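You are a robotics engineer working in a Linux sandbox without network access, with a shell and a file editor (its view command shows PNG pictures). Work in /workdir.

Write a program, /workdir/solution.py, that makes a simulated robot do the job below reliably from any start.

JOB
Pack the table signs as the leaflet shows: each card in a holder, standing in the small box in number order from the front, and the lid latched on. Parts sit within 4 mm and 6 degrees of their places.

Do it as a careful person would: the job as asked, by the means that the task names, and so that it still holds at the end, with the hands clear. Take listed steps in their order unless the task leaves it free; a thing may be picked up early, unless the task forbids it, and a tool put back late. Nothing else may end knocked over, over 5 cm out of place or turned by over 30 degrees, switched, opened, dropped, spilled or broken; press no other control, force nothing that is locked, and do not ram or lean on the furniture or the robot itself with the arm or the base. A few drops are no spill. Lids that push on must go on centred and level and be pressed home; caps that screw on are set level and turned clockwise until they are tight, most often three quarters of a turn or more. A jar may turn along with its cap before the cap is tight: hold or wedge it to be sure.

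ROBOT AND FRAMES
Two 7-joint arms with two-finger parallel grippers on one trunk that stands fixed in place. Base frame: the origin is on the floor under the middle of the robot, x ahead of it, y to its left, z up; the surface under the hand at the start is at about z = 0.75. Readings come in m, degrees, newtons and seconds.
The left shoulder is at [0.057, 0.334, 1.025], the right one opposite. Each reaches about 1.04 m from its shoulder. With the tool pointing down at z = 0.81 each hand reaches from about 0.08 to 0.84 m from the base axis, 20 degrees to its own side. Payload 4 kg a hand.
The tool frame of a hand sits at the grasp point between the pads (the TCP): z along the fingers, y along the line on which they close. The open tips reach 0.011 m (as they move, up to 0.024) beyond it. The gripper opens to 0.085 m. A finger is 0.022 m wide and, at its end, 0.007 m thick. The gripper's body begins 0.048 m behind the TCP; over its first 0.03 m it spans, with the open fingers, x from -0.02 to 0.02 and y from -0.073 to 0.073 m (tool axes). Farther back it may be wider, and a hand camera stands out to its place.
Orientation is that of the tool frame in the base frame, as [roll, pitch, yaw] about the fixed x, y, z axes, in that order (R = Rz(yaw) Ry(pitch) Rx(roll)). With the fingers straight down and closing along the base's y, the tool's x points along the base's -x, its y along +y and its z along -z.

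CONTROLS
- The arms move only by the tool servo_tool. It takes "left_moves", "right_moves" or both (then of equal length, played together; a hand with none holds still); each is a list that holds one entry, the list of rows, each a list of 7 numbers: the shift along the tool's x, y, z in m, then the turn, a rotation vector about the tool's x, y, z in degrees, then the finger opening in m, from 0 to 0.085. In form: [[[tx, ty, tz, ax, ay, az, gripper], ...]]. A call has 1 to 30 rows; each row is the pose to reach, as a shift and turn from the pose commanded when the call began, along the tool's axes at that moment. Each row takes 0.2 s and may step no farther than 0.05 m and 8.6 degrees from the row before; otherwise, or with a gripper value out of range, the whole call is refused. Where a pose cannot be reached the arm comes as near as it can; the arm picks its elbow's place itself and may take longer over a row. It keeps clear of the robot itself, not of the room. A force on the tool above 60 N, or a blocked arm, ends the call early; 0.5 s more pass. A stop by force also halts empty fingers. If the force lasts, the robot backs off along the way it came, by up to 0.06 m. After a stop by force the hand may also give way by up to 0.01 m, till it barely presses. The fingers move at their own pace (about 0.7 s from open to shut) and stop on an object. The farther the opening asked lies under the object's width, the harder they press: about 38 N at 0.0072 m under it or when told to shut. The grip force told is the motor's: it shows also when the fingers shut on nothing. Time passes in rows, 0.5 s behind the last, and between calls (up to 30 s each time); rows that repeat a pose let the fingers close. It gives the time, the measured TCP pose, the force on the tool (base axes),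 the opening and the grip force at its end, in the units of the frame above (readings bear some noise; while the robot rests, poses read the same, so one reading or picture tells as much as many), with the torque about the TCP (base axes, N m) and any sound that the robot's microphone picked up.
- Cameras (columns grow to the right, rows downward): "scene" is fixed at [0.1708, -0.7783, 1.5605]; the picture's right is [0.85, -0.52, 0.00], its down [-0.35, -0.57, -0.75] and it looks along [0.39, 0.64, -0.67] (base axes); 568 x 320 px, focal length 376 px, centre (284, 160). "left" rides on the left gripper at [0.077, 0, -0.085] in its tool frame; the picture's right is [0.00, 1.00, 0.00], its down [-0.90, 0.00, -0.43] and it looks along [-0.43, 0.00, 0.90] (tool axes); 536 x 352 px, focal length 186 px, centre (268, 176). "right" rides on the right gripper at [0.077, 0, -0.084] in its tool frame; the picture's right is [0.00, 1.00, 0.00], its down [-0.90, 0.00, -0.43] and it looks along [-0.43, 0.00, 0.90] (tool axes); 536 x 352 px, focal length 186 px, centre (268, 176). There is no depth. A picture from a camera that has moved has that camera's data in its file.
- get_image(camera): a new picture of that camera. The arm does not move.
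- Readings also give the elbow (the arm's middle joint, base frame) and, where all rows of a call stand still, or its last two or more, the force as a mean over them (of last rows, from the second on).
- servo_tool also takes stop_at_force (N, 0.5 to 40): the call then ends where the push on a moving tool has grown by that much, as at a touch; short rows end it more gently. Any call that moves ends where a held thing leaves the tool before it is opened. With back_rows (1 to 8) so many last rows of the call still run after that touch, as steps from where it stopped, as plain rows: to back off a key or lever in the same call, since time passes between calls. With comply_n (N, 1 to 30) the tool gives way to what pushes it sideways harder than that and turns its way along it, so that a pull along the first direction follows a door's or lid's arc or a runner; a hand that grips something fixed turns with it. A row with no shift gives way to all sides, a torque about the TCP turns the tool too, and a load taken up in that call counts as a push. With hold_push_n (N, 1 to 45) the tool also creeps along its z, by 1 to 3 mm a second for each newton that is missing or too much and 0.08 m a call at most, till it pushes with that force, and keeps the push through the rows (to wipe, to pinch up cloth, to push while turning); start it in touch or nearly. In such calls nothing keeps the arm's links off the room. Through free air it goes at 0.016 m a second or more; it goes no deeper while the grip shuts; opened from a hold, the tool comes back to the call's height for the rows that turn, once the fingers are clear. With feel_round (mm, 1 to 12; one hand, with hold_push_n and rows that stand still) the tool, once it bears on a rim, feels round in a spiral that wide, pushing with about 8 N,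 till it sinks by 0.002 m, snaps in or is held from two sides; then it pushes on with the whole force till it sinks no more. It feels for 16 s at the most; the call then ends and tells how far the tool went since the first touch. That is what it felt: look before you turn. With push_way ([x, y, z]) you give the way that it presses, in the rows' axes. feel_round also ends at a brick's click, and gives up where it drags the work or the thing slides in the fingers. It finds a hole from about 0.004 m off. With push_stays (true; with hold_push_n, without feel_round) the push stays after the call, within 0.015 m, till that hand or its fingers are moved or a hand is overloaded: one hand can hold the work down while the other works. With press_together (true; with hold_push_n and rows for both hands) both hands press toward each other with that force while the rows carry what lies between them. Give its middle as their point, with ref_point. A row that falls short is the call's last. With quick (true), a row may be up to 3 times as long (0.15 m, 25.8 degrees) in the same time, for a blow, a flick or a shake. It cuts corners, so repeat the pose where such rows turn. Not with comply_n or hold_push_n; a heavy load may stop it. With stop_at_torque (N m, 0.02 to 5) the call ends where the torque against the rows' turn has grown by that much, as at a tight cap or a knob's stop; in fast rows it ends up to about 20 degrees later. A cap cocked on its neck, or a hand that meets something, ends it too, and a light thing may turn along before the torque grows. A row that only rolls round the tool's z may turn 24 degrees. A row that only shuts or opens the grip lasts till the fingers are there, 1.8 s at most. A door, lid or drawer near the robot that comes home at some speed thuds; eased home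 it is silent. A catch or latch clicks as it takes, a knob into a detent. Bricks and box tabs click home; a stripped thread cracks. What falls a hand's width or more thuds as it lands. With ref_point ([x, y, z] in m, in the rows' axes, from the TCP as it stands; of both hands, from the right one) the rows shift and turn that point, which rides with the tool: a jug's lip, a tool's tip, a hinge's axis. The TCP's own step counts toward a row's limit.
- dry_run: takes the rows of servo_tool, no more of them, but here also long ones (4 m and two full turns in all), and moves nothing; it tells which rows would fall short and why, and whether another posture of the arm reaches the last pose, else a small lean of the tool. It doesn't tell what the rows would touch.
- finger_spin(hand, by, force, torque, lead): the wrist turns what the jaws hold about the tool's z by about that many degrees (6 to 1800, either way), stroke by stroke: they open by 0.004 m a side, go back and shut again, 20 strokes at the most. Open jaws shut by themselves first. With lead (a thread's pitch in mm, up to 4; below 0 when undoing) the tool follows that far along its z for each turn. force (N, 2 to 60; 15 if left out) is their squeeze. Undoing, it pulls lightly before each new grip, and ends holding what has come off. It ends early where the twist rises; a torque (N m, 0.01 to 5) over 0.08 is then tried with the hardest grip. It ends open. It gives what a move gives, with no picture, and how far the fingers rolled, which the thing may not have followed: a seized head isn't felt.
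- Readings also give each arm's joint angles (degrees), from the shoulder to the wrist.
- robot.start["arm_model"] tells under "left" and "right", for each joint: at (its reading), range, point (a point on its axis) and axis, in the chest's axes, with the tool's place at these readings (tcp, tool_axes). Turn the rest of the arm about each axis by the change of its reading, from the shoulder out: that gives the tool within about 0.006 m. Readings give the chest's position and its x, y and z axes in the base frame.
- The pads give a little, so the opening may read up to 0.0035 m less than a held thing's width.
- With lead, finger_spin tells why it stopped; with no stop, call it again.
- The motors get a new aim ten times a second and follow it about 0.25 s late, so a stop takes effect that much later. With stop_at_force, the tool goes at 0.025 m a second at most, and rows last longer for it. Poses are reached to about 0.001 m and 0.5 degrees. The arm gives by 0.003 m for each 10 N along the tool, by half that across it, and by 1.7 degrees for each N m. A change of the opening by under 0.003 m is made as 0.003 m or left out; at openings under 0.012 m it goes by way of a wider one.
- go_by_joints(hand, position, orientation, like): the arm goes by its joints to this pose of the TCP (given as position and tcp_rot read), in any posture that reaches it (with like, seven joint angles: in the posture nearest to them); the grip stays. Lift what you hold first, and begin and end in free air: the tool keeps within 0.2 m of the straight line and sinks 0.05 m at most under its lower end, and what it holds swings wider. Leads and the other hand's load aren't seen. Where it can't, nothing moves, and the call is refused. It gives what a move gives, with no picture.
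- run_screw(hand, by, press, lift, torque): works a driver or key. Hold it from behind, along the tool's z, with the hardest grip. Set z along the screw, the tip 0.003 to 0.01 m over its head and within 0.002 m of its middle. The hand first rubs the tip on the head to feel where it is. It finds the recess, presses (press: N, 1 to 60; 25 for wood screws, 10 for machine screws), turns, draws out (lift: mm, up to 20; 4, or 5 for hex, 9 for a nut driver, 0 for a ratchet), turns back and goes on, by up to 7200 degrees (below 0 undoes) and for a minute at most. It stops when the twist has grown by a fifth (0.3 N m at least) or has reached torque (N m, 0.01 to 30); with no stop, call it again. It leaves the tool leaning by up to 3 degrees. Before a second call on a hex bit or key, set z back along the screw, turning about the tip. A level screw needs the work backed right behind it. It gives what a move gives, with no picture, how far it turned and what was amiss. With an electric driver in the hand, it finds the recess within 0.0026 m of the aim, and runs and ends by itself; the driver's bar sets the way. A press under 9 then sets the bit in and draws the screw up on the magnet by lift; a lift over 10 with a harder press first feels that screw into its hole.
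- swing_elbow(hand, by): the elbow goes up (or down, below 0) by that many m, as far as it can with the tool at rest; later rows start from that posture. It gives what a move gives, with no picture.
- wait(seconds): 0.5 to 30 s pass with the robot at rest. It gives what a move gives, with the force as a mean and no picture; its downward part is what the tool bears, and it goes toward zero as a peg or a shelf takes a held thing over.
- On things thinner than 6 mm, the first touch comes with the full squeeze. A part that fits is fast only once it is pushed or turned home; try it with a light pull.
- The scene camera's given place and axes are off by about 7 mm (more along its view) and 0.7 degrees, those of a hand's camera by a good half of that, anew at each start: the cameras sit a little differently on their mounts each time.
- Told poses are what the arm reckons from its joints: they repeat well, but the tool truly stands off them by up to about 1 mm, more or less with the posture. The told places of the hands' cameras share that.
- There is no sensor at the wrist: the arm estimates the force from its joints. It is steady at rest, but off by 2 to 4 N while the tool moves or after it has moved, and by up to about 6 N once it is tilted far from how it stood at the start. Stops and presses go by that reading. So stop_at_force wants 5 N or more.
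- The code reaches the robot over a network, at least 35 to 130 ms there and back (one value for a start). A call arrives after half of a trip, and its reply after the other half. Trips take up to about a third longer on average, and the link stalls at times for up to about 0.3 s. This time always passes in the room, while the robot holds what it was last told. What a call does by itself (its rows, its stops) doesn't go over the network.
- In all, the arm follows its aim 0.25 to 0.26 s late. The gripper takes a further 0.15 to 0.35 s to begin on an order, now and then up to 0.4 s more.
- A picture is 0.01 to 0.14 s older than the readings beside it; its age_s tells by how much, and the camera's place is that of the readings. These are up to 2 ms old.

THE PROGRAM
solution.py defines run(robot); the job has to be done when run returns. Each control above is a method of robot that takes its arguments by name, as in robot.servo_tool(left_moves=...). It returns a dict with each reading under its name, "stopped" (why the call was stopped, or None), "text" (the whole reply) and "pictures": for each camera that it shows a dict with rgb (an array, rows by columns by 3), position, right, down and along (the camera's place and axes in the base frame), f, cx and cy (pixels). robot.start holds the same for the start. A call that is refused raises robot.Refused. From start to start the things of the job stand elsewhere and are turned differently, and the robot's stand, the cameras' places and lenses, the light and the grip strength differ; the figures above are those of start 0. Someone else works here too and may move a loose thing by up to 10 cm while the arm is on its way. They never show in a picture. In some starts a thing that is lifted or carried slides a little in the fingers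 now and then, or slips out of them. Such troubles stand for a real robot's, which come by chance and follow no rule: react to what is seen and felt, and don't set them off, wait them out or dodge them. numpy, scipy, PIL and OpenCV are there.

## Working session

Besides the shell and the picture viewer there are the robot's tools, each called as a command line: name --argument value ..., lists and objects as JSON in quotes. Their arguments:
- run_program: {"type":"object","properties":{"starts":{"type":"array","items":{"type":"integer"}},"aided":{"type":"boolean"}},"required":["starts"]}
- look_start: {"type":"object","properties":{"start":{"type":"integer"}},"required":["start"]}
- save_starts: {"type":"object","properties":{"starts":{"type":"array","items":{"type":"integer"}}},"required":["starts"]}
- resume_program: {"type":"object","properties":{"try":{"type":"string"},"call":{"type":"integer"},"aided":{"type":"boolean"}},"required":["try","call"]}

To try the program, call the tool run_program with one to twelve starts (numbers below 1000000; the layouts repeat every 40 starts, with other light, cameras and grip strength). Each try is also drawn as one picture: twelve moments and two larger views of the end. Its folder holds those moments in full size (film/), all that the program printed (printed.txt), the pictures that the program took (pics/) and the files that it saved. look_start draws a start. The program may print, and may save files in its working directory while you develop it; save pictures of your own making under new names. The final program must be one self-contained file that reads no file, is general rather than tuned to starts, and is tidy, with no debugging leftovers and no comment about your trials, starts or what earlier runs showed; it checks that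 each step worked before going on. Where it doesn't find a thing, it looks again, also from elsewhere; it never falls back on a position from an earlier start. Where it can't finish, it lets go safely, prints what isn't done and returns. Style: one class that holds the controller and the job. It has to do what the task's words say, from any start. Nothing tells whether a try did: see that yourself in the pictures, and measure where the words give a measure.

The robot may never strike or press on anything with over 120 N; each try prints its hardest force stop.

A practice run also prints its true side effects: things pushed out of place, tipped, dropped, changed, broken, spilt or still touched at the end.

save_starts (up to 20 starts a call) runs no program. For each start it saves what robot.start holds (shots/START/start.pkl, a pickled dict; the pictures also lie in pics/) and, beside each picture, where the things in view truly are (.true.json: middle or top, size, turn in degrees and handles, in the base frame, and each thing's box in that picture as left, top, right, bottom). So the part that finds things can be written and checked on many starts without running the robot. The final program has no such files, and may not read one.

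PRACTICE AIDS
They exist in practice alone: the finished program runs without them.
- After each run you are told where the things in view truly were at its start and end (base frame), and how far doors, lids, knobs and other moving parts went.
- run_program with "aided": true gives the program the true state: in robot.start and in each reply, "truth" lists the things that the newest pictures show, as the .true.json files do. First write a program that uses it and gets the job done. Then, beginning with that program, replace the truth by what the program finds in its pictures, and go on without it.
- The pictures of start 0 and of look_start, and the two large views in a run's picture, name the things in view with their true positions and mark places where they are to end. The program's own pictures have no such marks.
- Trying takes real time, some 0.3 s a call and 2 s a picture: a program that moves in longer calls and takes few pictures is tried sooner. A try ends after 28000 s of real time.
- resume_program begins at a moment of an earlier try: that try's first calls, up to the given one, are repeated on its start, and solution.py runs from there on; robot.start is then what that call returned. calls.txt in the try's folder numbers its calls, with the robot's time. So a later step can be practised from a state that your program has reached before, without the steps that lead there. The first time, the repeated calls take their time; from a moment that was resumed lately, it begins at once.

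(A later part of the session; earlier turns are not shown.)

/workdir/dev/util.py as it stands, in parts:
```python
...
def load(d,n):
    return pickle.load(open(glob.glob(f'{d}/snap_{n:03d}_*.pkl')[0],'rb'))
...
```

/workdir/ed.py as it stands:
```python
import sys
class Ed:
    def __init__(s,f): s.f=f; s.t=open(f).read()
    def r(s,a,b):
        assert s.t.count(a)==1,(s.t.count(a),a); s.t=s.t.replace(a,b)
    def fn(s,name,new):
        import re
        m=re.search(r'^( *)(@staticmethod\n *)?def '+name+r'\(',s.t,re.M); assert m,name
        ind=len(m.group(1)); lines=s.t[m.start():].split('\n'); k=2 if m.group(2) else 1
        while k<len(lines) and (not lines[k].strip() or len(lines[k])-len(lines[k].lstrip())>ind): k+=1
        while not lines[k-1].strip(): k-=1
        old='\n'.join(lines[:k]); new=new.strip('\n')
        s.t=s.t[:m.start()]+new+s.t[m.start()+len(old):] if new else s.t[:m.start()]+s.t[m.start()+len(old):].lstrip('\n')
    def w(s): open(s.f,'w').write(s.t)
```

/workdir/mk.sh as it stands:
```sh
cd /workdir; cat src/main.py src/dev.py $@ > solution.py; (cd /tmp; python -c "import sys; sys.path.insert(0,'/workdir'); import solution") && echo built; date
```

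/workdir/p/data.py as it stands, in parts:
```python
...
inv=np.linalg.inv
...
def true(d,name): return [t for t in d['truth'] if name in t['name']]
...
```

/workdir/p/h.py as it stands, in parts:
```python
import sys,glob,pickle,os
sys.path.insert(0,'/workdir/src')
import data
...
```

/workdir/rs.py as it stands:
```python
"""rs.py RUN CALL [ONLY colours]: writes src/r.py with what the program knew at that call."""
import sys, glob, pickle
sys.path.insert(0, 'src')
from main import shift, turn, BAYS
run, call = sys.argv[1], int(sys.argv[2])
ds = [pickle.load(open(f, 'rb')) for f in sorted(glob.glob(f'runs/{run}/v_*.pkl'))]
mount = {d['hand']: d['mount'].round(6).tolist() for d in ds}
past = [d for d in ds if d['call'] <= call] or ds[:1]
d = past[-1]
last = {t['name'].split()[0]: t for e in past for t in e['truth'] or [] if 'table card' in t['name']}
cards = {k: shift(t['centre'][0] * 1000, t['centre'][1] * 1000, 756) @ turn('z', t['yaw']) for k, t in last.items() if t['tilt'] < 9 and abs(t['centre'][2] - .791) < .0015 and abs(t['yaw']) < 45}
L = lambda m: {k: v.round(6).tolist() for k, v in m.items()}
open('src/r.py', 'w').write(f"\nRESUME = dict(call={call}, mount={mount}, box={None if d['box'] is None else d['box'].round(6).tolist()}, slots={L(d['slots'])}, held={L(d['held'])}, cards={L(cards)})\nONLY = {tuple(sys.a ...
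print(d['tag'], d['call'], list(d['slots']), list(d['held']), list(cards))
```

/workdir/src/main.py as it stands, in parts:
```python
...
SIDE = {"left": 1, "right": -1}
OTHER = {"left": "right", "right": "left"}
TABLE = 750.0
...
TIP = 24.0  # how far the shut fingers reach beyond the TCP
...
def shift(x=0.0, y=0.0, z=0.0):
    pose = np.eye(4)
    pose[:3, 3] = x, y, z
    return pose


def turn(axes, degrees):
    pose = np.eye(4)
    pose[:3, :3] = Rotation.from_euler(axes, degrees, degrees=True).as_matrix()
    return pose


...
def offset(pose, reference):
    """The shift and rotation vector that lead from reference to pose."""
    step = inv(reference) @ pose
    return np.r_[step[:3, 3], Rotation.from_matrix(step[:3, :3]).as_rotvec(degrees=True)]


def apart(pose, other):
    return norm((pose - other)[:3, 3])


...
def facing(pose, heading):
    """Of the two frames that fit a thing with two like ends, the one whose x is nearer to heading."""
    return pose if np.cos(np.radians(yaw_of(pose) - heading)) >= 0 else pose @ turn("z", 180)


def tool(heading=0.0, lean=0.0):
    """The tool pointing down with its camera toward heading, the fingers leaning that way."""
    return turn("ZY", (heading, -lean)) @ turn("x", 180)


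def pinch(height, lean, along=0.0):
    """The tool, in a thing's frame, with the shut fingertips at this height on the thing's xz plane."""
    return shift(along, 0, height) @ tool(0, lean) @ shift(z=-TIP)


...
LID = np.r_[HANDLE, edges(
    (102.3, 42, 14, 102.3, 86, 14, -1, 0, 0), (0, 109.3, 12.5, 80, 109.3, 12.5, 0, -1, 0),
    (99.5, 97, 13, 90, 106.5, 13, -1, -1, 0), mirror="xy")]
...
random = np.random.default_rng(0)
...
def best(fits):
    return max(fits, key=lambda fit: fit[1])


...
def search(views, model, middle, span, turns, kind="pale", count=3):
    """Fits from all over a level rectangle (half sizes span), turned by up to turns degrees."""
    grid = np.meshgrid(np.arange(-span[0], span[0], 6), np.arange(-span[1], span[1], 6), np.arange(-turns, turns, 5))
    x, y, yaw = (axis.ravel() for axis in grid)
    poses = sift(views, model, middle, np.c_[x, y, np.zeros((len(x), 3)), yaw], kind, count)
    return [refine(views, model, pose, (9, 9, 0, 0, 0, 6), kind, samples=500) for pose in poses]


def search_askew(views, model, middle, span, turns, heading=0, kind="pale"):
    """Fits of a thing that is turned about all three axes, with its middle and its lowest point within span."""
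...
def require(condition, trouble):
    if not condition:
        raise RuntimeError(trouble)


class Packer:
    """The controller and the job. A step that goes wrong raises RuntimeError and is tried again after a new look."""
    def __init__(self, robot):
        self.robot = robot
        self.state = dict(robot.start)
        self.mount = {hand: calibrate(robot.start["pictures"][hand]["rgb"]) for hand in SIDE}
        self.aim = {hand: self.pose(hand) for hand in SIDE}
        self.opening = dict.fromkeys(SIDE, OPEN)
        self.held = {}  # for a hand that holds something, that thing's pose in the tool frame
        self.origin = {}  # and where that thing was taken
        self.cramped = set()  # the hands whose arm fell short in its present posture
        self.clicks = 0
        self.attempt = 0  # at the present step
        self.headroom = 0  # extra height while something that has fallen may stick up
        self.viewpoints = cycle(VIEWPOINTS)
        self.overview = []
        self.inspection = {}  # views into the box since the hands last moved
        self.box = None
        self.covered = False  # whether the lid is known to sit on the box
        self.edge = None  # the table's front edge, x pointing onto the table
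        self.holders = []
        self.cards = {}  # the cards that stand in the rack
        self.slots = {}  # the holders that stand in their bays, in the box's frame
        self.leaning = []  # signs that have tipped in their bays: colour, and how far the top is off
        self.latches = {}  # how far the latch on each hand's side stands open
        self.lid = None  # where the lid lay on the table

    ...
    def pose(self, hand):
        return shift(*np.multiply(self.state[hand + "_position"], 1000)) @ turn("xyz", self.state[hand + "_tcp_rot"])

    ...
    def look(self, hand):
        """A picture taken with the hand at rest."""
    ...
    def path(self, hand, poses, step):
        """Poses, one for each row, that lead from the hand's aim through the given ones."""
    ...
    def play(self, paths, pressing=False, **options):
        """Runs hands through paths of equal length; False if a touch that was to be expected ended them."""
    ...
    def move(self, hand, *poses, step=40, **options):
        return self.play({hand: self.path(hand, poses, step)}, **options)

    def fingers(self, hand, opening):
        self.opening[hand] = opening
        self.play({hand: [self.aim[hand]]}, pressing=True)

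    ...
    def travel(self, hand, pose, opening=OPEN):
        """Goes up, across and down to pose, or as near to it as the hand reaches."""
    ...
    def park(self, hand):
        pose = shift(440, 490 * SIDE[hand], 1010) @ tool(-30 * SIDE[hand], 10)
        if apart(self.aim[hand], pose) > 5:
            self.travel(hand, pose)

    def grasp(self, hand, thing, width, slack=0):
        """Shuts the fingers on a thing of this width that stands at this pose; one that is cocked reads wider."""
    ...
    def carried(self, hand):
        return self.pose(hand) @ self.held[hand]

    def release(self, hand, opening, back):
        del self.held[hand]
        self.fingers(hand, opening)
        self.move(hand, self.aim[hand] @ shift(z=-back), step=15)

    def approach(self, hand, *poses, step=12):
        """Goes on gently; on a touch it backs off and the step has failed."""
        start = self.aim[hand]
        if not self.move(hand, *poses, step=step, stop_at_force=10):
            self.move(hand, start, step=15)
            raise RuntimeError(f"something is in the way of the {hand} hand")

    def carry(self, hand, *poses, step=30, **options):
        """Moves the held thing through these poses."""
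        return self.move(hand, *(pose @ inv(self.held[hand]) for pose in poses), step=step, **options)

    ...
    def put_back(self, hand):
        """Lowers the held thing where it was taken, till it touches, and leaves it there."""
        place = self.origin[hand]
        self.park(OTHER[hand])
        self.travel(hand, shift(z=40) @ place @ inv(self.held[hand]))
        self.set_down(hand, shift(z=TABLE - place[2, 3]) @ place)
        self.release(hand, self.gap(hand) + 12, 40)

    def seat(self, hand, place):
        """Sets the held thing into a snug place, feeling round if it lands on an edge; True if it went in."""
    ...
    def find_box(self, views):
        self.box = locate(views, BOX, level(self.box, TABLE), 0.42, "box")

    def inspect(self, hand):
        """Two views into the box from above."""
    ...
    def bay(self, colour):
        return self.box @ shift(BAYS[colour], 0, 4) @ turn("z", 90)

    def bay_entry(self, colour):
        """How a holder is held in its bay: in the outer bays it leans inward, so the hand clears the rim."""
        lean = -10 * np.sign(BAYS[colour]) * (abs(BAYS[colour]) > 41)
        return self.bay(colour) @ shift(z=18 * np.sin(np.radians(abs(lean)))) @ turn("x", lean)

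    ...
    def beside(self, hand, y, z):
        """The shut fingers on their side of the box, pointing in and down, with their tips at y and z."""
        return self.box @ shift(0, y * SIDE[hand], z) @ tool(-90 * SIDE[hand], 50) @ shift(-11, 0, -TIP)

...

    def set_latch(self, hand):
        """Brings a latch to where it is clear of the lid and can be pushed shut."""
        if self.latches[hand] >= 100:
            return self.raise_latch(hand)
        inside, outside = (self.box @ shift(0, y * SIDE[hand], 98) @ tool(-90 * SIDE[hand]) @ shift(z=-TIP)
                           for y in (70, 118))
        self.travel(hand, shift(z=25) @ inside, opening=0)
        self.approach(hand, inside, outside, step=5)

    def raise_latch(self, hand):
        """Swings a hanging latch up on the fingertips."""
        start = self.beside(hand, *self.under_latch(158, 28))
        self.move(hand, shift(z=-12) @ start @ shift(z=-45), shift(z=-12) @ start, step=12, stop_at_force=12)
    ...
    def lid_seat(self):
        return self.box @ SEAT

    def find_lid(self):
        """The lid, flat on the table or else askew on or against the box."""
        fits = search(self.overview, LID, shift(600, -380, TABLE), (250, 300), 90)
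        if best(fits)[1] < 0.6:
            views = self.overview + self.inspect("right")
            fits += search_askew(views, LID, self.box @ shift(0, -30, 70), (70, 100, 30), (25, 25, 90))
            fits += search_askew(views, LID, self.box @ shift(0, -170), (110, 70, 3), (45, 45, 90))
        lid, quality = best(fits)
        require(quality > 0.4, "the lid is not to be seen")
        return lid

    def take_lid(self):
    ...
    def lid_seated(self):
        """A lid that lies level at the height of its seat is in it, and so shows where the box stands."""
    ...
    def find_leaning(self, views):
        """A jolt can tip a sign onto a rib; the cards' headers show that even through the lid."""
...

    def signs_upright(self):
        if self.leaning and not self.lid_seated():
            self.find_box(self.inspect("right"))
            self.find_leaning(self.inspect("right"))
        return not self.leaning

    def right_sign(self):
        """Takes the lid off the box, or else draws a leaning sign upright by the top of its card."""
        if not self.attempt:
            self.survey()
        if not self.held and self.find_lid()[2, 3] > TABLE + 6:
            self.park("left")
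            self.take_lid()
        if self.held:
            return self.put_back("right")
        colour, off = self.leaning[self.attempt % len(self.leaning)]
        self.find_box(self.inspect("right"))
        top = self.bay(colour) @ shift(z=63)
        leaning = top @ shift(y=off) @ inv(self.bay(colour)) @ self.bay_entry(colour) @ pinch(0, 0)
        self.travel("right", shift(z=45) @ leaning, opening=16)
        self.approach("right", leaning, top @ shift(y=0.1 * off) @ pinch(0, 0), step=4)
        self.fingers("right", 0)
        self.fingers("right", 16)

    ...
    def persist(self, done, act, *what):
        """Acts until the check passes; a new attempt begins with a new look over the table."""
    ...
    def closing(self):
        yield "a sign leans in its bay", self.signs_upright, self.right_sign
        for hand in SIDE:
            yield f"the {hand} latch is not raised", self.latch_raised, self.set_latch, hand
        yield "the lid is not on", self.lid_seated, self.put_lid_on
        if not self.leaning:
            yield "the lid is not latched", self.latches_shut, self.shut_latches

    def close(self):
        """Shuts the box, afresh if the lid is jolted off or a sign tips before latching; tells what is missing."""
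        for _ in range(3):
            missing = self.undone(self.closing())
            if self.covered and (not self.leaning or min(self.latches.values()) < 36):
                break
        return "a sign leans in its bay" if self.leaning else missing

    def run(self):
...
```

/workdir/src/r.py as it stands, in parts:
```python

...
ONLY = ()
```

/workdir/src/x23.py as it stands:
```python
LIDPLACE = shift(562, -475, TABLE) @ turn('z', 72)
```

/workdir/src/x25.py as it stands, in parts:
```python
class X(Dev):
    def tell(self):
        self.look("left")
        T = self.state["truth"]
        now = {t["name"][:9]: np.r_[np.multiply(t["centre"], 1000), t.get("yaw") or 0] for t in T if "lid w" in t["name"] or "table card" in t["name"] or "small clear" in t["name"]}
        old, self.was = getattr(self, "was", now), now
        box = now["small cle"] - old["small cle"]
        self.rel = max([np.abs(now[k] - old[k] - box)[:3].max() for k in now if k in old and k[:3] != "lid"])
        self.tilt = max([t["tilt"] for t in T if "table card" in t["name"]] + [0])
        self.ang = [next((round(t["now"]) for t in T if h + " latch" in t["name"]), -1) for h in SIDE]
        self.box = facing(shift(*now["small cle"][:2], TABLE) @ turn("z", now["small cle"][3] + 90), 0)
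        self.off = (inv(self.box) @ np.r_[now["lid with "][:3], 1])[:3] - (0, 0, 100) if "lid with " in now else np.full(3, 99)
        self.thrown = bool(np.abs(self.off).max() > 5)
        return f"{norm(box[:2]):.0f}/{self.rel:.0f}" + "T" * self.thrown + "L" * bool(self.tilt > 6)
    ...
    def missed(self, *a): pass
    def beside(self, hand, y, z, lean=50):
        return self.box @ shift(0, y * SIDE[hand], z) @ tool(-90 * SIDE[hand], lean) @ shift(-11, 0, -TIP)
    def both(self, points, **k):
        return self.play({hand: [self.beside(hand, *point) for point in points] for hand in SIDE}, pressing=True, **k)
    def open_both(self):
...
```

```bash
cd /workdir; cat > /tmp/e1.py <<'EOF'
import sys; sys.path.insert(0,'/workdir')
from ed import Ed
e=Ed('/workdir/src/main.py')
e.fn('beside','''    def beside(self, hand, y, z, lean=50):
        """The shut fingers on their side of the box, pointing in and down, with their tips' upper edge at y and z."""
        return self.box @ shift(0, y * SIDE[hand], z) @ tool(-90 * SIDE[hand], lean) @ shift(-11, 0, -TIP)
''')
e.fn('set_latch','''    def set_latch(self, hand):
        """Brings a latch to where it is clear of the lid and can be pushed shut."""
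        return self.raise_latch(hand) if self.latches[hand] >= 100 else self.open_latch(hand)

    def open_latch(self, hand):
        """Pulls a latch of the open box out by its hook, while the other hand braces the far wall from within."""
        for each, y, z in ((OTHER[hand], 59, 97), (hand, 65, 109)):
            self.travel(each, self.beside(each, y - 4, 135, 30), opening=0)
            self.approach(each, self.beside(each, y - 4, z + 4, 30), self.beside(each, y, z, 30), step=5)
        self.move(hand, self.beside(hand, 104, 109, 30), step=2, pressing=True)
        self.play({each: [shift(z=z) @ self.aim[each] for z in range(5, 61, 5)] for each in SIDE}, pressing=True)
''')
e.fn('find_lid','''    def find_lid(self):
        """The lid, flat on the table or else askew on or against the box."""
        fits = search(self.overview, LID, shift(600, -380, TABLE), (250, 300), 90)
        places = [((0, 0, 70), (110, 120, 30), (25, 25, 90))]
        places += [((x, y), (90, 90, 3), (45, 45, 90)) for x, y in ((0, -170), (170, 0), (0, 170))]
        for middle, span, turns in takewhile(lambda _: best(fits)[1] < 0.6, places):
            fits += search_askew(self.overview + self.inspect("right"), LID, self.box @ shift(*middle), span, turns)
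        lid, quality = best(fits)
        require(quality > 0.4, "the lid is not to be seen")
        return lid
''')
e.fn('signs_upright','''    def box_open(self):
        return self.lid is None or not self.lid_seated() and apart(self.find_lid(), self.box) > 235

    def take_lid_off(self):
        if not self.held:
            self.take_lid()
        self.put_back("right")

    def signs_upright(self):
        if self.lid is not None:
            self.find_box(self.inspect("right"))
            self.find_leaning(self.inspect("right"))
        return not self.leaning
''')
e.fn('right_sign','''    def right_sign(self):
        """Draws a leaning sign upright by the top of its card."""
        colour, off = self.leaning[self.attempt % len(self.leaning)]
        top = self.bay(colour) @ shift(z=63)
        leaning = top @ shift(y=off) @ inv(self.bay(colour)) @ self.bay_entry(colour) @ pinch(0, 0)
        self.travel("right", shift(z=45) @ leaning, opening=16)
        self.approach("right", leaning, top @ shift(y=0.1 * off) @ pinch(0, 0), step=4)
        self.fingers("right", 0)
        self.fingers("right", 16)
''')
e.r('''        yield "a sign leans in its bay", self.signs_upright, self.right_sign
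''','''        yield "the lid lies askew", self.box_open, self.take_lid_off
        yield "a sign leans in its bay", self.signs_upright, self.right_sign
''')
e.r('''                break
        return "a sign leans''','''                break
            self.overview = []
        return "a sign leans''')
e.w()
EOF
python /tmp/e1.py; grep -n "def take_lid" -A22 src/main.py | head -24; cd p; cat > l4.py <<'EOF'
from h import *
import json
for s in range(40):
    for f in glob.glob(f'/workdir/shots/{s}/pics/*scene*.true.json'):
        d=json.load(open(f)); ts=d if isinstance(d,list) else d.get('things',d)
        b=[t for t in ts if 'small clear' in t['name']]; l=[t for t in ts if 'lid with' in t['name']]
        if b and l: print(round(1000*norm(np.subtract(b[0]['centre'],l[0]['centre'])[:2])),end=' ')
EOF
python l4.py
```

```text
1201:    def take_lid(self):
1202-        guess = facing(self.find_lid(), 30)
1203-        over = shift(z=45) @ self.lid_seat()
1204-        lean = next((lean for lean in (0, 8, 16) if reaches("right", over @ pinch(11, lean))), 24)
1205-        grip = pinch(11 + lean / 6, lean)
1206-        self.travel("right", guess @ shift(z=110) @ grip)
1207-        lid = locate([self.look("right")], LID, guess, 0.5, "lid")
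1208-        require(apart(lid, guess) < 15, "the lid has been moved")
1209-        self.fingers("right", 40)
1210-        self.approach("right", lid @ shift(z=45) @ grip, lid @ grip, step=15)
1211-        self.grasp("right", lid, 15.6)
1212-        self.origin["right"] = self.lid = lid if self.lid is None else self.lid
1213-        aside = lid if self.covered else shift(-30, -25) @ lid
1214-        self.covered = False
1215-        self.carry("right", shift(z=12) @ lid, shift(z=25) @ aside, shift(z=135) @ aside, step=20)
1216-        self.carry("right", shift(*aside[:2, 3], TABLE + 135) @ turn("z", yaw_of(self.lid_seat())))
1217-
1218-    def put_lid_on(self):
1219-        views = [] if self.held else self.inspect("right")
1220-        self.park("left")
1221-        if not self.held:
1222-            self.take_lid()
1223-        self.carry("right", shift(z=45) @ self.lid_seat())
--
291 293 317 306 287 304 266 277 289 271 260 295 303 281 317 280 271 294 292 287 318 275 291 244 303 276 318 277 265 255 272 294 272 312 289 261 295 263 271 300 
```

```bash
cd /workdir; cat > /tmp/e1.py <<'EOF'
import sys; sys.path.insert(0,'/workdir')
from ed import Ed
e=Ed('/workdir/src/main.py')
e.r("return self.lid is None or not self.lid_seated() and apart(self.find_lid(), self.box) > 235","return self.lid is None or self.find_lid()[2, 3] < TABLE + 4")
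e.w()
EOF
python /tmp/e1.py; cat > src/x22.py <<'EOF'
class X(Dev):
    def filling(self):
        self.lid = LIDPLACE
        self.lid_seated(); print("leaning", self.leaning, self.covered)
        return []
EOF
echo "LIDPLACE = shift(510, -432, TABLE) @ turn('z', 2)" > src/x23.py; python rs.py 098_start158 299; sh mk.sh src/r.py src/x22.py src/x23.py
```

```text
lid_seated 299 ['blue', 'red', 'yellow', 'green'] [] []
built
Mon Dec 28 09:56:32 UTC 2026
```

resume_program --try "098_start158" --call 299 --aided true

```text
start 158: the program ran to its end; ended at 1525 s after 549 calls; force stops 0; side effects: none; picture: runs/104_start158/film.png
truly, at the start (base frame, m): small clear box middle [0.51, -0.161, 0.797], turned -86.0 degrees; lid with the black handle middle [0.51, -0.432, 0.769], turned -178.0 degrees; acrylic sign holder middle [0.404, 0.055, 0.781], turned -92.0 degrees; red table card middle [0.613, 0.282, 0.791], turned -11.0 degrees; acrylic sign holder middle [0.466, 0.103, 0.781], turned -86.0 degrees; yellow table card middle [0.601, 0.223, 0.791], turned -11.0 degrees; acrylic sign holder middle [0.548, 0.055, 0.781], turned 98.0 degrees; green table card middle [0.618, 0.312, 0.791], turned -11.0 degrees; acrylic sign holder middle [0.696, 0.017, 0.781], turned -125.0 degrees; blue table card middle [0.606, 0.249, 0.791], turned -11.0 degrees; right latch of the small box middle [0.518, -0.274, 0.81], turned to 158.0 degrees (shut 0.0, open 158.0); left latch of the small box middle [0.501, -0.048, 0.81], turned to 158.0 degrees (shut 0.0, open 158.0); card rack middle [0.609, 0.266, 0.76], turned -11.0 degrees; marker pack middle [0.465, 0.385, 0.759], turned -3.0 degrees; table sign leaflet middle [0.747, -0.349,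 0.895], turned -94.0 degrees; red timer middle [0.615, 0.385, 0.759], turned -95.0 degrees
truly, at the end (base frame, m): small clear box middle [0.511, -0.157, 0.797], turned -87.0 degrees; lid with the black handle middle [0.51, -0.432, 0.769], turned -178.0 degrees; acrylic sign holder middle [0.491, -0.159, 0.785], turned -87.0 degrees; red table card middle [0.449, -0.162, 0.797], turned -87.0 degrees; acrylic sign holder middle [0.453, -0.161, 0.79], turned -87.0 degrees; yellow table card middle [0.491, -0.159, 0.793], turned -86.0 degrees; acrylic sign holder middle [0.572, -0.152, 0.785], turned 94.0 degrees; green table card middle [0.531, -0.156, 0.793], turned -86.0 degrees; acrylic sign holder middle [0.53, -0.155, 0.785], turned -86.0 degrees; blue table card middle [0.572, -0.153, 0.793], turned -86.0 degrees; marker pack middle [0.465, 0.385, 0.759], turned -3.0 degrees; brown kit box inner wall middle [0.54, 0.481, 0.751], turned to -0.0 degrees (shut 90.0, open 0.0); brown kit box wall top middle [0.54, 0.51, 0.751], turned to -0.0 degrees (shut 90.0, open 0.0); brown kit box front wall middle [0.54, 0.54, 0.751], turned to -0.0 degrees (shut 90.0, open 0.0); right latch of the small box middle [0.518, -0.277, 0.833], turned to 54.4 degrees (shut 0.0, open 158.0); red timer middle [0.615, 0.385, 0.759], turned -95.0 degrees
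truly, parts that move: right latch of the small box turns from 0 (shut) to 158 (open) degrees: 158 at the start, -0 to 158 on the way, 54.4 at the end; left latch of the small box turns from 0 (shut) to 158 (open) degrees: 158 at the start, -0 to 158 on the way, 56.6 at the end; brown kit box inner wall turns from 90 (shut) to 0 (open) degrees: -0 at the start, -0 to -0 on the way, -0 at the end; brown kit box wall top turns from 90 (shut) to 0 (open) degrees: -0 at the start, -0 to -0 on the way, -0 at the end; brown kit box front wall turns from 90 (shut) to 0 (open) degrees: -0 at the start, -0 to -0 on the way, -0 at the end; brown kit box left front ear turns from 90 (shut) to 0 (open) degrees: -0 at the start, -0 to -0 on the way, -0 at the end; brown kit box left side turns from 90 (shut) to 0 (open) degrees: 0 at the start, 0 to 0 on the way, 0 at the end
all 488, picture 57)
  right_sign False [('red', 14), ('yellow', 12), ('green', 14)] call 502 picture 63
  (call 511, picture 65)
  right_sign False [('red', 14), ('yellow', 12), ('green', 14)] call 524 picture 71
  (call 533, picture 73)
  right_sign False [('red', 14), ('yellow', 12), ('green', 13)] call 546 picture 79
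Trouble: something is in the way of the right hand.
  (call 549, picture 79)
  right_sign False [('red', 14), ('yellow', 12), ('green', 13)] call 563 picture 85
  (call 572, picture 87)
  right_sign False [('red', 14), ('yellow', 12), ('green', 13)] call 585 picture 93
  (call 594, picture 95)
  right_sign False [('red', 14), ('yellow', 12), ('green', 13)] call 607 picture 101
Trouble: something is in the way of the right hand.
  (call 610, picture 101)
  right_sign False [('red', 14), ('yellow', 12), ('green', 13)] call 624 picture 107
  (call 633, picture 109)
  right_sign False [('red', 13), ('green', 13)] call 646 picture 115
Trouble: something is in the way of the right hand.
  (call 649, picture 115)
  right_sign False [('red', 13), ('green', 13)] call 663 picture 121
  (call 672, picture 123)
  right_sign False [('red', 13), ('green', 13)] call 685 picture 129
Trouble: something is in the way of the right hand.
  (call 688, picture 129)
  right_sign False [('red', 13), ('green', 13)] call 702 picture 135
  (call 711, picture 137)
  right_sign False [('red', 13)] call 724 picture 143
Trouble: something is in the way of the right hand.
  (call 727, picture 143)
  right_sign False [('red', 13)] call 741 picture 149
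Trouble: something is in the way of the right hand.
  (call 744, picture 149)
  right_sign False [('red', 13)] call 758 picture 155
Trouble: something is in the way of the right hand.
  (call 761, picture 155)
  right_sign False [('red', 13)] call 775 picture 161
Trouble: something is in the way of the right hand.
  (call 778, picture 161)
  right_sign False [('red', 13)] call 792 picture 167
Trouble: something is in the way of the right hand.
  (call 795, picture 167)
  right_sign False [('red', 13)] call 809 picture 173
Trouble: something is in the way of the right hand.
  (call 812, picture 173)
  right_sign False [('red', 13)] call 826 picture 179
Trouble: something is in the way of the right hand.
  (call 829, picture 179)
  right_sign False [('red', 13)] call 843 picture 185
Trouble: something is in the way of the right hand.
Not done: a sign leans in its bay, nor what comes after that.
t 1524.8 calls 848 pictures 185
```

```bash
cd /workdir; head -12 runs/104_start158/printed.txt | cut -c1-150; grep -v "survey\|SURVEY" runs/104_start158/log.txt | cut -c1-150 | sed -n 1,75p | grep -v "latch_raised\|see_latch"
```

```text
leaning [] False
  (call 314, picture 2)
  (call 343, picture 11)
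Trouble: the right hand did not get a proper grip.
  (call 411, picture 32)
  (call 442, picture 42)
  (call 472, picture 51)
  right_sign False [('red', 14), ('yellow', 12), ('green', 14)] call 485 picture 57
Trouble: something is in the way of the right hand.
  (call 488, picture 57)
  right_sign False [('red', 14), ('yellow', 12), ('green', 14)] call 502 picture 63
  (call 511, picture 65)
  2 lid_seated    LID       pale   q 0.30 step [ -4.8  -3.9 -12.5   5.1  -1.7   1.4] err [ -1.1  78.1 -28.6] yaw 22.6 tilt 9
  9 take_lid      LID       pale   q 0.78 step [-0.1 -0.  -1.  -0.   0.   0. ] err [-0.5  0.3 -0.9] yaw 0.4 tilt 9
    shut right 15.6 call 332
    call 336 t 599.9 set_down [] stopped in row 11 (right hand): the force on the tool changed by as much as was asked
    set down [ 0.4 -0.2 -1.   0.   0.1  0.1]
 17 signs_upright BOX       pale   q 0.74 step [ 0.   0.  -0.1  0.   0.   0. ] err [-0.7 -0.  -0.1] yaw -0.4 tilt 0
 20 latch left 0 true [0.0]
 23 latch left 52 true [54.6]
 26 latch right -2 true [-0.0]
 29 latch right 52 true [54.4]
 31 lid_seated    LID       pale   q 0.30 step [ 4.   5.3 -7.8  0.1  2.   2. ] err [273.1  11.7  84.9] yaw -1.9 tilt 0
 32 take_lid      LID       pale   q 0.87 step [ 0.2  0.1 -0.9  0.   0.  -0.1] err [ 0.6  0.6 -0.9] yaw 0.0 tilt 0
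    shut right 0.0 call 409
 38 lid_seated    LID       pale   q 0.42 step [ 5.7 -2.8 -9.5 -1.6 -1.  -1.8] err [217.6 -55.3  68.2] yaw 2.1 tilt 0
 39 take_lid      LID       pale   q 0.91 step [-0.   0.  -1.1  0.   0.  -0.1] err [-0.3  0.  -1.1] yaw -0.5 tilt 0
    shut right 15.6 call 430
 40 put_lid_on    BOX       pale   q 0.69 step [-0.  -0.  -0.2  0.   0.   0. ] err [-1.2 -0.3 -0.2] yaw -0.5 tilt 0
 40 put_lid_on    BOX       pale   q 0.71 step [ 0.  -0.  -0.2  0.   0.  -0. ] err [-0.9  0.  -0.2] yaw -0.4 tilt 0
 40 put_lid_on    LID       pale   q 0.61 step [ 0.5  0.3 -1.  -0.  -0.5 -0.3] err [ 0.1  0.1 -2.1] yaw 0.2 tilt 0
    call 436 t 799.9 set_down [] stopped in row 9 (right hand): the force on the tool changed by as much as was asked;
    set down [  5.8 -10.9   4.6  -2.7  -1.6  -0. ]
 42 lid_seated    LID       pale   q 0.76 step [-0.2  0.  -1.2  0.2  0.1  0.4] err [-0.4  0.1  0.8] yaw 0.4 tilt 0
 49 take_lid      LID       pale   q 0.81 step [-0.1 -0.2 -1.1 -0.  -0.  -0. ] err [-0.2  0.3 -0.5] yaw 0.6 tilt 0
    shut right 15.6 call 460
    call 465 t 865.3 set_down [] stopped in row 10 (right hand): the force on the tool changed by as much as was asked
    set down [-0.7  0.9 -1.  -0.   0.2  0.1]
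 57 signs_upright BOX       pale   q 0.71 step [-0.1  0.  -0.1  0.   0.   0. ] err [-1.   0.  -0.1] yaw 0.6 tilt 0
    call 487 t 927.7 approach [] stopped in row 10 (right hand): the force on the tool changed by as much as was asked
 63 signs_upright BOX       pale   q 0.72 step [ 0.  -0.1 -0.1  0.   0.  -0. ] err [-1.  -0.2 -0.1] yaw 0.5 tilt 0
    shut right 8.0 call 505
 65 signs_upright BOX       pale   q 0.72 step [-0.1  0.  -0.3  0.   0.   0. ] err [-1.1 -0.2 -0.3] yaw 0.6 tilt 0
 71 signs_upright BOX       pale   q 0.72 step [-0.1 -0.  -0.1  0.   0.   0. ] err [-0.8 -0.1 -0.1] yaw 0.6 tilt 0
    shut right 7.6 call 527
 73 signs_upright BOX       pale   q 0.72 step [ 0.  -0.1 -0.3  0.   0.  -0. ] err [-0.9  0.  -0.3] yaw 0.6 tilt 0
 79 signs_upright BOX       pale   q 0.72 step [-0.  -0.  -0.3  0.   0.   0. ] err [-0.8 -0.1 -0.3] yaw 0.5 tilt 0
    call 548 t 1027.5 approach [] stopped in row 10 (right hand): the force on the tool changed by as much as was asked
 85 signs_upright BOX       pale   q 0.72 step [ 0.  -0.  -0.4  0.   0.   0. ] err [-0.9 -0.3 -0.4] yaw 0.5 tilt 0
    shut right 8.0 call 566
 87 signs_upright BOX       pale   q 0.72 step [ 0.  0. -0.  0.  0.  0.] err [-0.9 -0.1 -0. ] yaw 0.5 tilt 0
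 93 signs_upright BOX       pale   q 0.72 step [ 0.1 -0.1 -0.1  0.   0.  -0. ] err [-0.7  0.  -0.1] yaw 0.5 tilt 0
    shut right 8.0 call 588
 95 signs_upright BOX       pale   q 0.71 step [ 0.1 -0.  -0.3  0.   0.  -0. ] err [-0.8 -0.1 -0.3] yaw 0.4 tilt 0
101 signs_upright BOX       pale   q 0.72 step [-0.  0. -0.  0.  0. -0.] err [-0.8  0.  -0. ] yaw 0.5 tilt 0
    call 609 t 1127.3 approach [] stopped in row 11 (right hand): the force on the tool changed by as much as was asked
107 signs_upright BOX       pale   q 0.72 step [-0.  -0.  -0.1  0.   0.   0. ] err [-0.9 -0.2 -0.1] yaw 0.5 tilt 0
    shut right 6.0 call 627
109 signs_upright BOX       pale   q 0.75 step [-0.1 -0.  -0.2  0.   0.  -0. ] err [-1.1 -0.2 -0.2] yaw 0.5 tilt 0
115 signs_upright BOX       pale   q 0.73 step [ 0.   0.  -0.2  0.   0.  -0.1] err [-0.8 -0.2 -0.2] yaw 0.5 tilt 0
    call 648 t 1191.6 approach [] stopped in row 10 (right hand): the force on the tool changed by as much as was asked
121 signs_upright BOX       pale   q 0.74 step [-0.   0.  -0.1  0.   0.  -0. ] err [-0.7 -0.2 -0.1] yaw 0.6 tilt 0
    shut right 8.0 call 666
123 signs_upright BOX       pale   q 0.75 step [-0.  -0.1 -0.2  0.   0.  -0. ] err [-0.9 -0.3 -0.2] yaw 0.5 tilt 0
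129 signs_upright BOX       pale   q 0.74 step [ 0.   0.1 -0.2  0.   0.  -0. ] err [-0.9 -0.1 -0.2] yaw 0.5 tilt 0
    call 687 t 1257.1 approach [] stopped in row 11 (right hand): the force on the tool changed by as much as was asked
135 signs_upright BOX       pale   q 0.73 step [ 0.  -0.  -0.2  0.   0.  -0. ] err [-1.  -0.1 -0.2] yaw 0.6 tilt 0
    shut right 6.0 call 705
137 signs_upright BOX       pale   q 0.76 step [-0.   0.1 -0.1  0.   0.  -0. ] err [-0.8 -0.2 -0.1] yaw 0.5 tilt 0
143 signs_upright BOX       pale   q 0.75 step [ 0.   0.1 -0.2  0.   0.  -0. ] err [-0.8 -0.  -0.2] yaw 0.5 tilt 0
    call 726 t 1320.3 approach [] stopped in row 10 (right hand): the force on the tool changed by as much as was asked
149 signs_upright BOX       pale   q 0.76 step [-0.  -0.1 -0.1  0.   0.   0. ] err [-0.8 -0.6 -0.1] yaw 0.5 tilt 0
    call 743 t 1348.2 approach [] stopped in row 10 (right hand): the force on the tool changed by as much as was asked
155 signs_upright BOX       pale   q 0.76 step [-0.   0.  -0.2  0.   0.   0. ] err [-0.8  0.  -0.2] yaw 0.6 tilt 0
    call 760 t 1377.8 approach [] stopped in row 10 (right hand): the force on the tool changed by as much as was asked
161 signs_upright BOX       pale   q 0.75 step [ 0.  0. -0.  0.  0.  0.] err [-0.7 -0.2 -0. ] yaw 0.5 tilt 0
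    call 777 t 1407.6 approach [] stopped in row 10 (right hand): the force on the tool changed by as much as was asked
167 signs_upright BOX       pale   q 0.75 step [-0.  -0.  -0.2  0.   0.  -0.1] err [-0.6 -0.1 -0.2] yaw 0.5 tilt 0
    call 794 t 1433.8 approach [] stopped in row 11 (right hand): the force on the tool changed by as much as was asked
```

```bash
cd /workdir; cat > src/x26.py <<'EOF'
class X(Dev):
    def tell(self):
        if not self.fresh: self.look("right")
        T = self.state["truth"]
        now = {t["name"][:9]: np.r_[np.multiply(t["centre"], 1000), t.get("yaw") or 0] for t in T if "lid w" in t["name"] or "table card" in t["name"] or "small clear" in t["name"]}
        old, self.was = getattr(self, "was", now), now
        box = now["small cle"] - old["small cle"]
        rel = max([np.abs(now[k] - old[k] - box)[:3].max() for k in now if k in old and k[:3] != "lid"])
        self.true = facing(shift(*now["small cle"][:2], TABLE) @ turn("z", now["small cle"][3] + 90), 0)
        self.truelid = now.get("lid with ")
        self.off = (inv(self.true) @ np.r_[now["lid with "][:3], 1])[:3] - (0, 0, 100) if "lid with " in now else np.full(3, 99)
        return norm(box[:2]), rel
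    fresh = False
    def missed(self, *a): pass
    def set_down(self, hand, place): return Packer.set_down(self, hand, place)
    def run(self):
        self.covered = True; self.lid = LIDPLACE
        self.park("left"); self.lid_seated()
        self.travel("right", self.lid_seat() @ shift(z=45) @ pinch(11, 0), opening=40)
        self.tell(); out = {c: [] for c in CONDITIONS}
        for rep in range(REPS):
            name = list(CONDITIONS)[rep % len(CONDITIONS)]; d, method = CONDITIONS[name]
            try:
                lid = facing(shift(*self.truelid[:2], TABLE + 81) @ turn("z", self.truelid[3]), 90)
                self.move("right", lid @ pinch(11, 0), step=15)
                self.grasp("right", lid, 15.6)
                self.held["right"] = inv(pinch(11, 0)) @ shift(offset(lid @ pinch(11, 0), self.pose("right"))[0])
                self.move("right", shift(z=45) @ self.aim["right"], step=15)
                self.box = self.true
                self.find_box([self.look("right")]); self.fresh = True; a = self.tell(); self.fresh = False
                if max(a) > 2.5: print("lift", rep, a)
                self.carry("right", shift(z=35) @ self.lid_seat())
                sign = random.choice((-1, 1), 3)
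                place = shift(0.45, 0.95) @ self.lid_seat() @ shift(*(sign * d)[:2]) @ turn("z", sign[2] * d[2])
                method(self, place)
                jump = norm(offset(self.carried("right"), place)[:2])
                self.release("right", 40, 45)
            except RuntimeError as e:
                print("err", rep, e); self.held.clear(); jump = 0
            b, r = self.tell(); thrown = bool(np.abs(self.off).max() > 5)
            kick = b > 2.5 or r > 2.5 or thrown or jump > 3
            out[name].append((kick, f"[{b:.0f},{r:.0f},j{jump:.0f}" + "T" * thrown + f" @{self.off[0]:.0f},{self.off[1]:.0f}]", self.off[:2]))
            if thrown:
                self.overview = []; self.covered = False
                if not self.persist(self.lid_seated, self.put_lid_on): break
                self.travel("right", self.lid_seat() @ shift(z=45) @ pinch(11, 0), opening=40); self.tell()
        for c, v in out.items():
            print(c, sum(k for k, *_ in v), "of", len(v), *[s for k, s, _ in v if k], "rms", np.sqrt(np.mean([o ** 2 for *_, o in v if abs(o).max() < 5], 0)))
def press(s, place): s.carry("right", shift(z=20) @ place, step=10); s.seat("right", place)
def drop(s, place): s.carry("right", shift(z=20) @ place, step=10); s.carry("right", shift(z=3) @ place, step=5, stop_at_force=6)
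CONDITIONS = {"c-press": ((0, 0, 0), press), "c-drop": ((0, 0, 0), drop), "d-press": ((1.6, 1.6, 0), press), "d-drop": ((1.6, 1.6, 0), drop), "y-press": ((0, 0, 1), press), "y-drop": ((0, 0, 1), drop)}
REPS = 120
EOF
python rs.py 098_start158 290; sh mk.sh src/r.py src/x26.py src/x23.py
```

```text
see_latch 290 ['blue', 'red', 'yellow', 'green'] [] []
built
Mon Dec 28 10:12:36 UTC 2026
```

resume_program --try "098_start158" --call 290 --aided true

```text
start 158: the program ran to its end; ended at 1667 s after 1171 calls; force stops 2, the hardest at 60 N; side effects: none; picture: runs/105_start158/film.png
truly, at the start (base frame, m): small clear box middle [0.51, -0.161, 0.797], turned -86.0 degrees; lid with the black handle middle [0.51, -0.432, 0.769], turned -178.0 degrees; acrylic sign holder middle [0.404, 0.055, 0.781], turned -92.0 degrees; red table card middle [0.613, 0.282, 0.791], turned -11.0 degrees; acrylic sign holder middle [0.466, 0.103, 0.781], turned -86.0 degrees; yellow table card middle [0.601, 0.223, 0.791], turned -11.0 degrees; acrylic sign holder middle [0.548, 0.055, 0.781], turned 98.0 degrees; green table card middle [0.618, 0.312, 0.791], turned -11.0 degrees; acrylic sign holder middle [0.696, 0.017, 0.781], turned -125.0 degrees; blue table card middle [0.606, 0.249, 0.791], turned -11.0 degrees; right latch of the small box middle [0.518, -0.274, 0.81], turned to 158.0 degrees (shut 0.0, open 158.0); left latch of the small box middle [0.501, -0.048, 0.81], turned to 158.0 degrees (shut 0.0, open 158.0); card rack middle [0.609, 0.266, 0.76], turned -11.0 degrees; marker pack middle [0.465, 0.385, 0.759], turned -3.0 degrees; table sign leaflet middle [0.747, -0.349, 0.895], turned -94.0 degrees; red timer middle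 [0.615, 0.385, 0.759], turned -95.0 degrees
truly, at the end (base frame, m): small clear box middle [0.532, -0.141, 0.797], turned -87.0 degrees; lid with the black handle middle [0.532, -0.141, 0.85], turned -88.0 degrees; acrylic sign holder middle [0.537, -0.144, 0.794], turned -87.0 degrees; red table card middle [0.481, -0.143, 0.777], turned -88.0 degrees; acrylic sign holder middle [0.489, -0.142, 0.776], turned -88.0 degrees; yellow table card middle [0.537, -0.145, 0.803], turned -87.0 degrees; acrylic sign holder middle [0.579, -0.139, 0.789], turned 92.0 degrees; green table card middle [0.551, -0.141, 0.797], turned -87.0 degrees; acrylic sign holder middle [0.554, -0.14, 0.789], turned -87.0 degrees; blue table card middle [0.573, -0.139, 0.795], turned -88.0 degrees; left latch of the small box middle [0.525, -0.018, 0.823], turned to 95.8 degrees (shut 0.0, open 158.0); right latch of the small box middle [0.539, -0.263, 0.821], turned to 101.9 degrees (shut 0.0, open 158.0); marker pack middle [0.465, 0.385, 0.759], turned -3.0 degrees; brown kit box inner wall middle [0.54, 0.481, 0.751], turned to -0.0 degrees (shut 90.0, open 0.0); brown kit box wall top middle [0.54, 0.51, 0.751], turned to -0.0 degrees (shut 90.0, open 0.0); brown kit box front wall middle [0.54, 0.54, 0.751], turned to -0.0 degrees (shut 90.0, open 0.0)
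truly, parts that move: right latch of the small box turns from 0 (shut) to 158 (open) degrees: 158 at the start, 65.9 to 158 on the way, 101.9 at the end; left latch of the small box turns from 0 (shut) to 158 (open) degrees: 158 at the start, 65.9 to 158 on the way, 95.8 at the end; brown kit box inner wall turns from 90 (shut) to 0 (open) degrees: -0 at the start, -0 to -0 on the way, -0 at the end; brown kit box wall top turns from 90 (shut) to 0 (open) degrees: -0 at the start, -0 to -0 on the way, -0 at the end; brown kit box front wall turns from 90 (shut) to 0 (open) degrees: -0 at the start, -0 to -0 on the way, -0 at the end
err 7 the right hand lost what it held
lift 13 (np.float64(1.4142135623730951), np.float64(6.0))
lift 14 (np.float64(3.1622776601683795), np.float64(22.0))
lift 18 (np.float64(3.605551275463989), np.float64(21.0))
lift 20 (np.float64(2.0), np.float64(3.0))
lift 23 (np.float64(2.0), np.float64(4.0))
lift 29 (np.float64(1.4142135623730951), np.float64(4.0))
lift 32 (np.float64(4.47213595499958), np.float64(8.0))
lift 36 (np.float64(3.0), np.float64(3.0))
lift 41 (np.float64(4.242640687119285), np.float64(2.0))
err 43 the right hand lost what it held
lift 48 (np.float64(4.242640687119285), np.float64(3.0))
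lift 56 (np.float64(0.0), np.float64(4.0))
err 66 the right hand lost what it held
err 67 the right hand did not get a proper grip
lift 68 (np.float64(1.0), np.float64(14.0))
lift 69 (np.float64(3.1622776601683795), np.float64(2.0))
err 81 the right hand lost what it held
lift 83 (np.float64(0.0), np.float64(15.0))
err 96 the right hand lost what it held
err 101 the right hand lost what it held
err 102 the right hand did not get a proper grip
c-press 1 of 20 [3,6,j2 @-2,0] rms [0.8 0.9]
c-drop 0 of 20 rms [0.6 0.7]
d-press 2 of 20 [3,34,j1 @2,-0] [4,9,j1 @1,-1] rms [1.3 1.4]
d-drop 0 of 20 rms [1.2 0.9]
y-press 4 of 20 [6,5,j0 @0,-0] [2,4,j0 @-2,0] [6,20,j3 @-2,0] [5,9,j1 @1,-1] rms [0.9 1. ]
y-drop 0 of 20 rms [0.6 0.9]
t 1666.6 calls 1461 pictures 235
```

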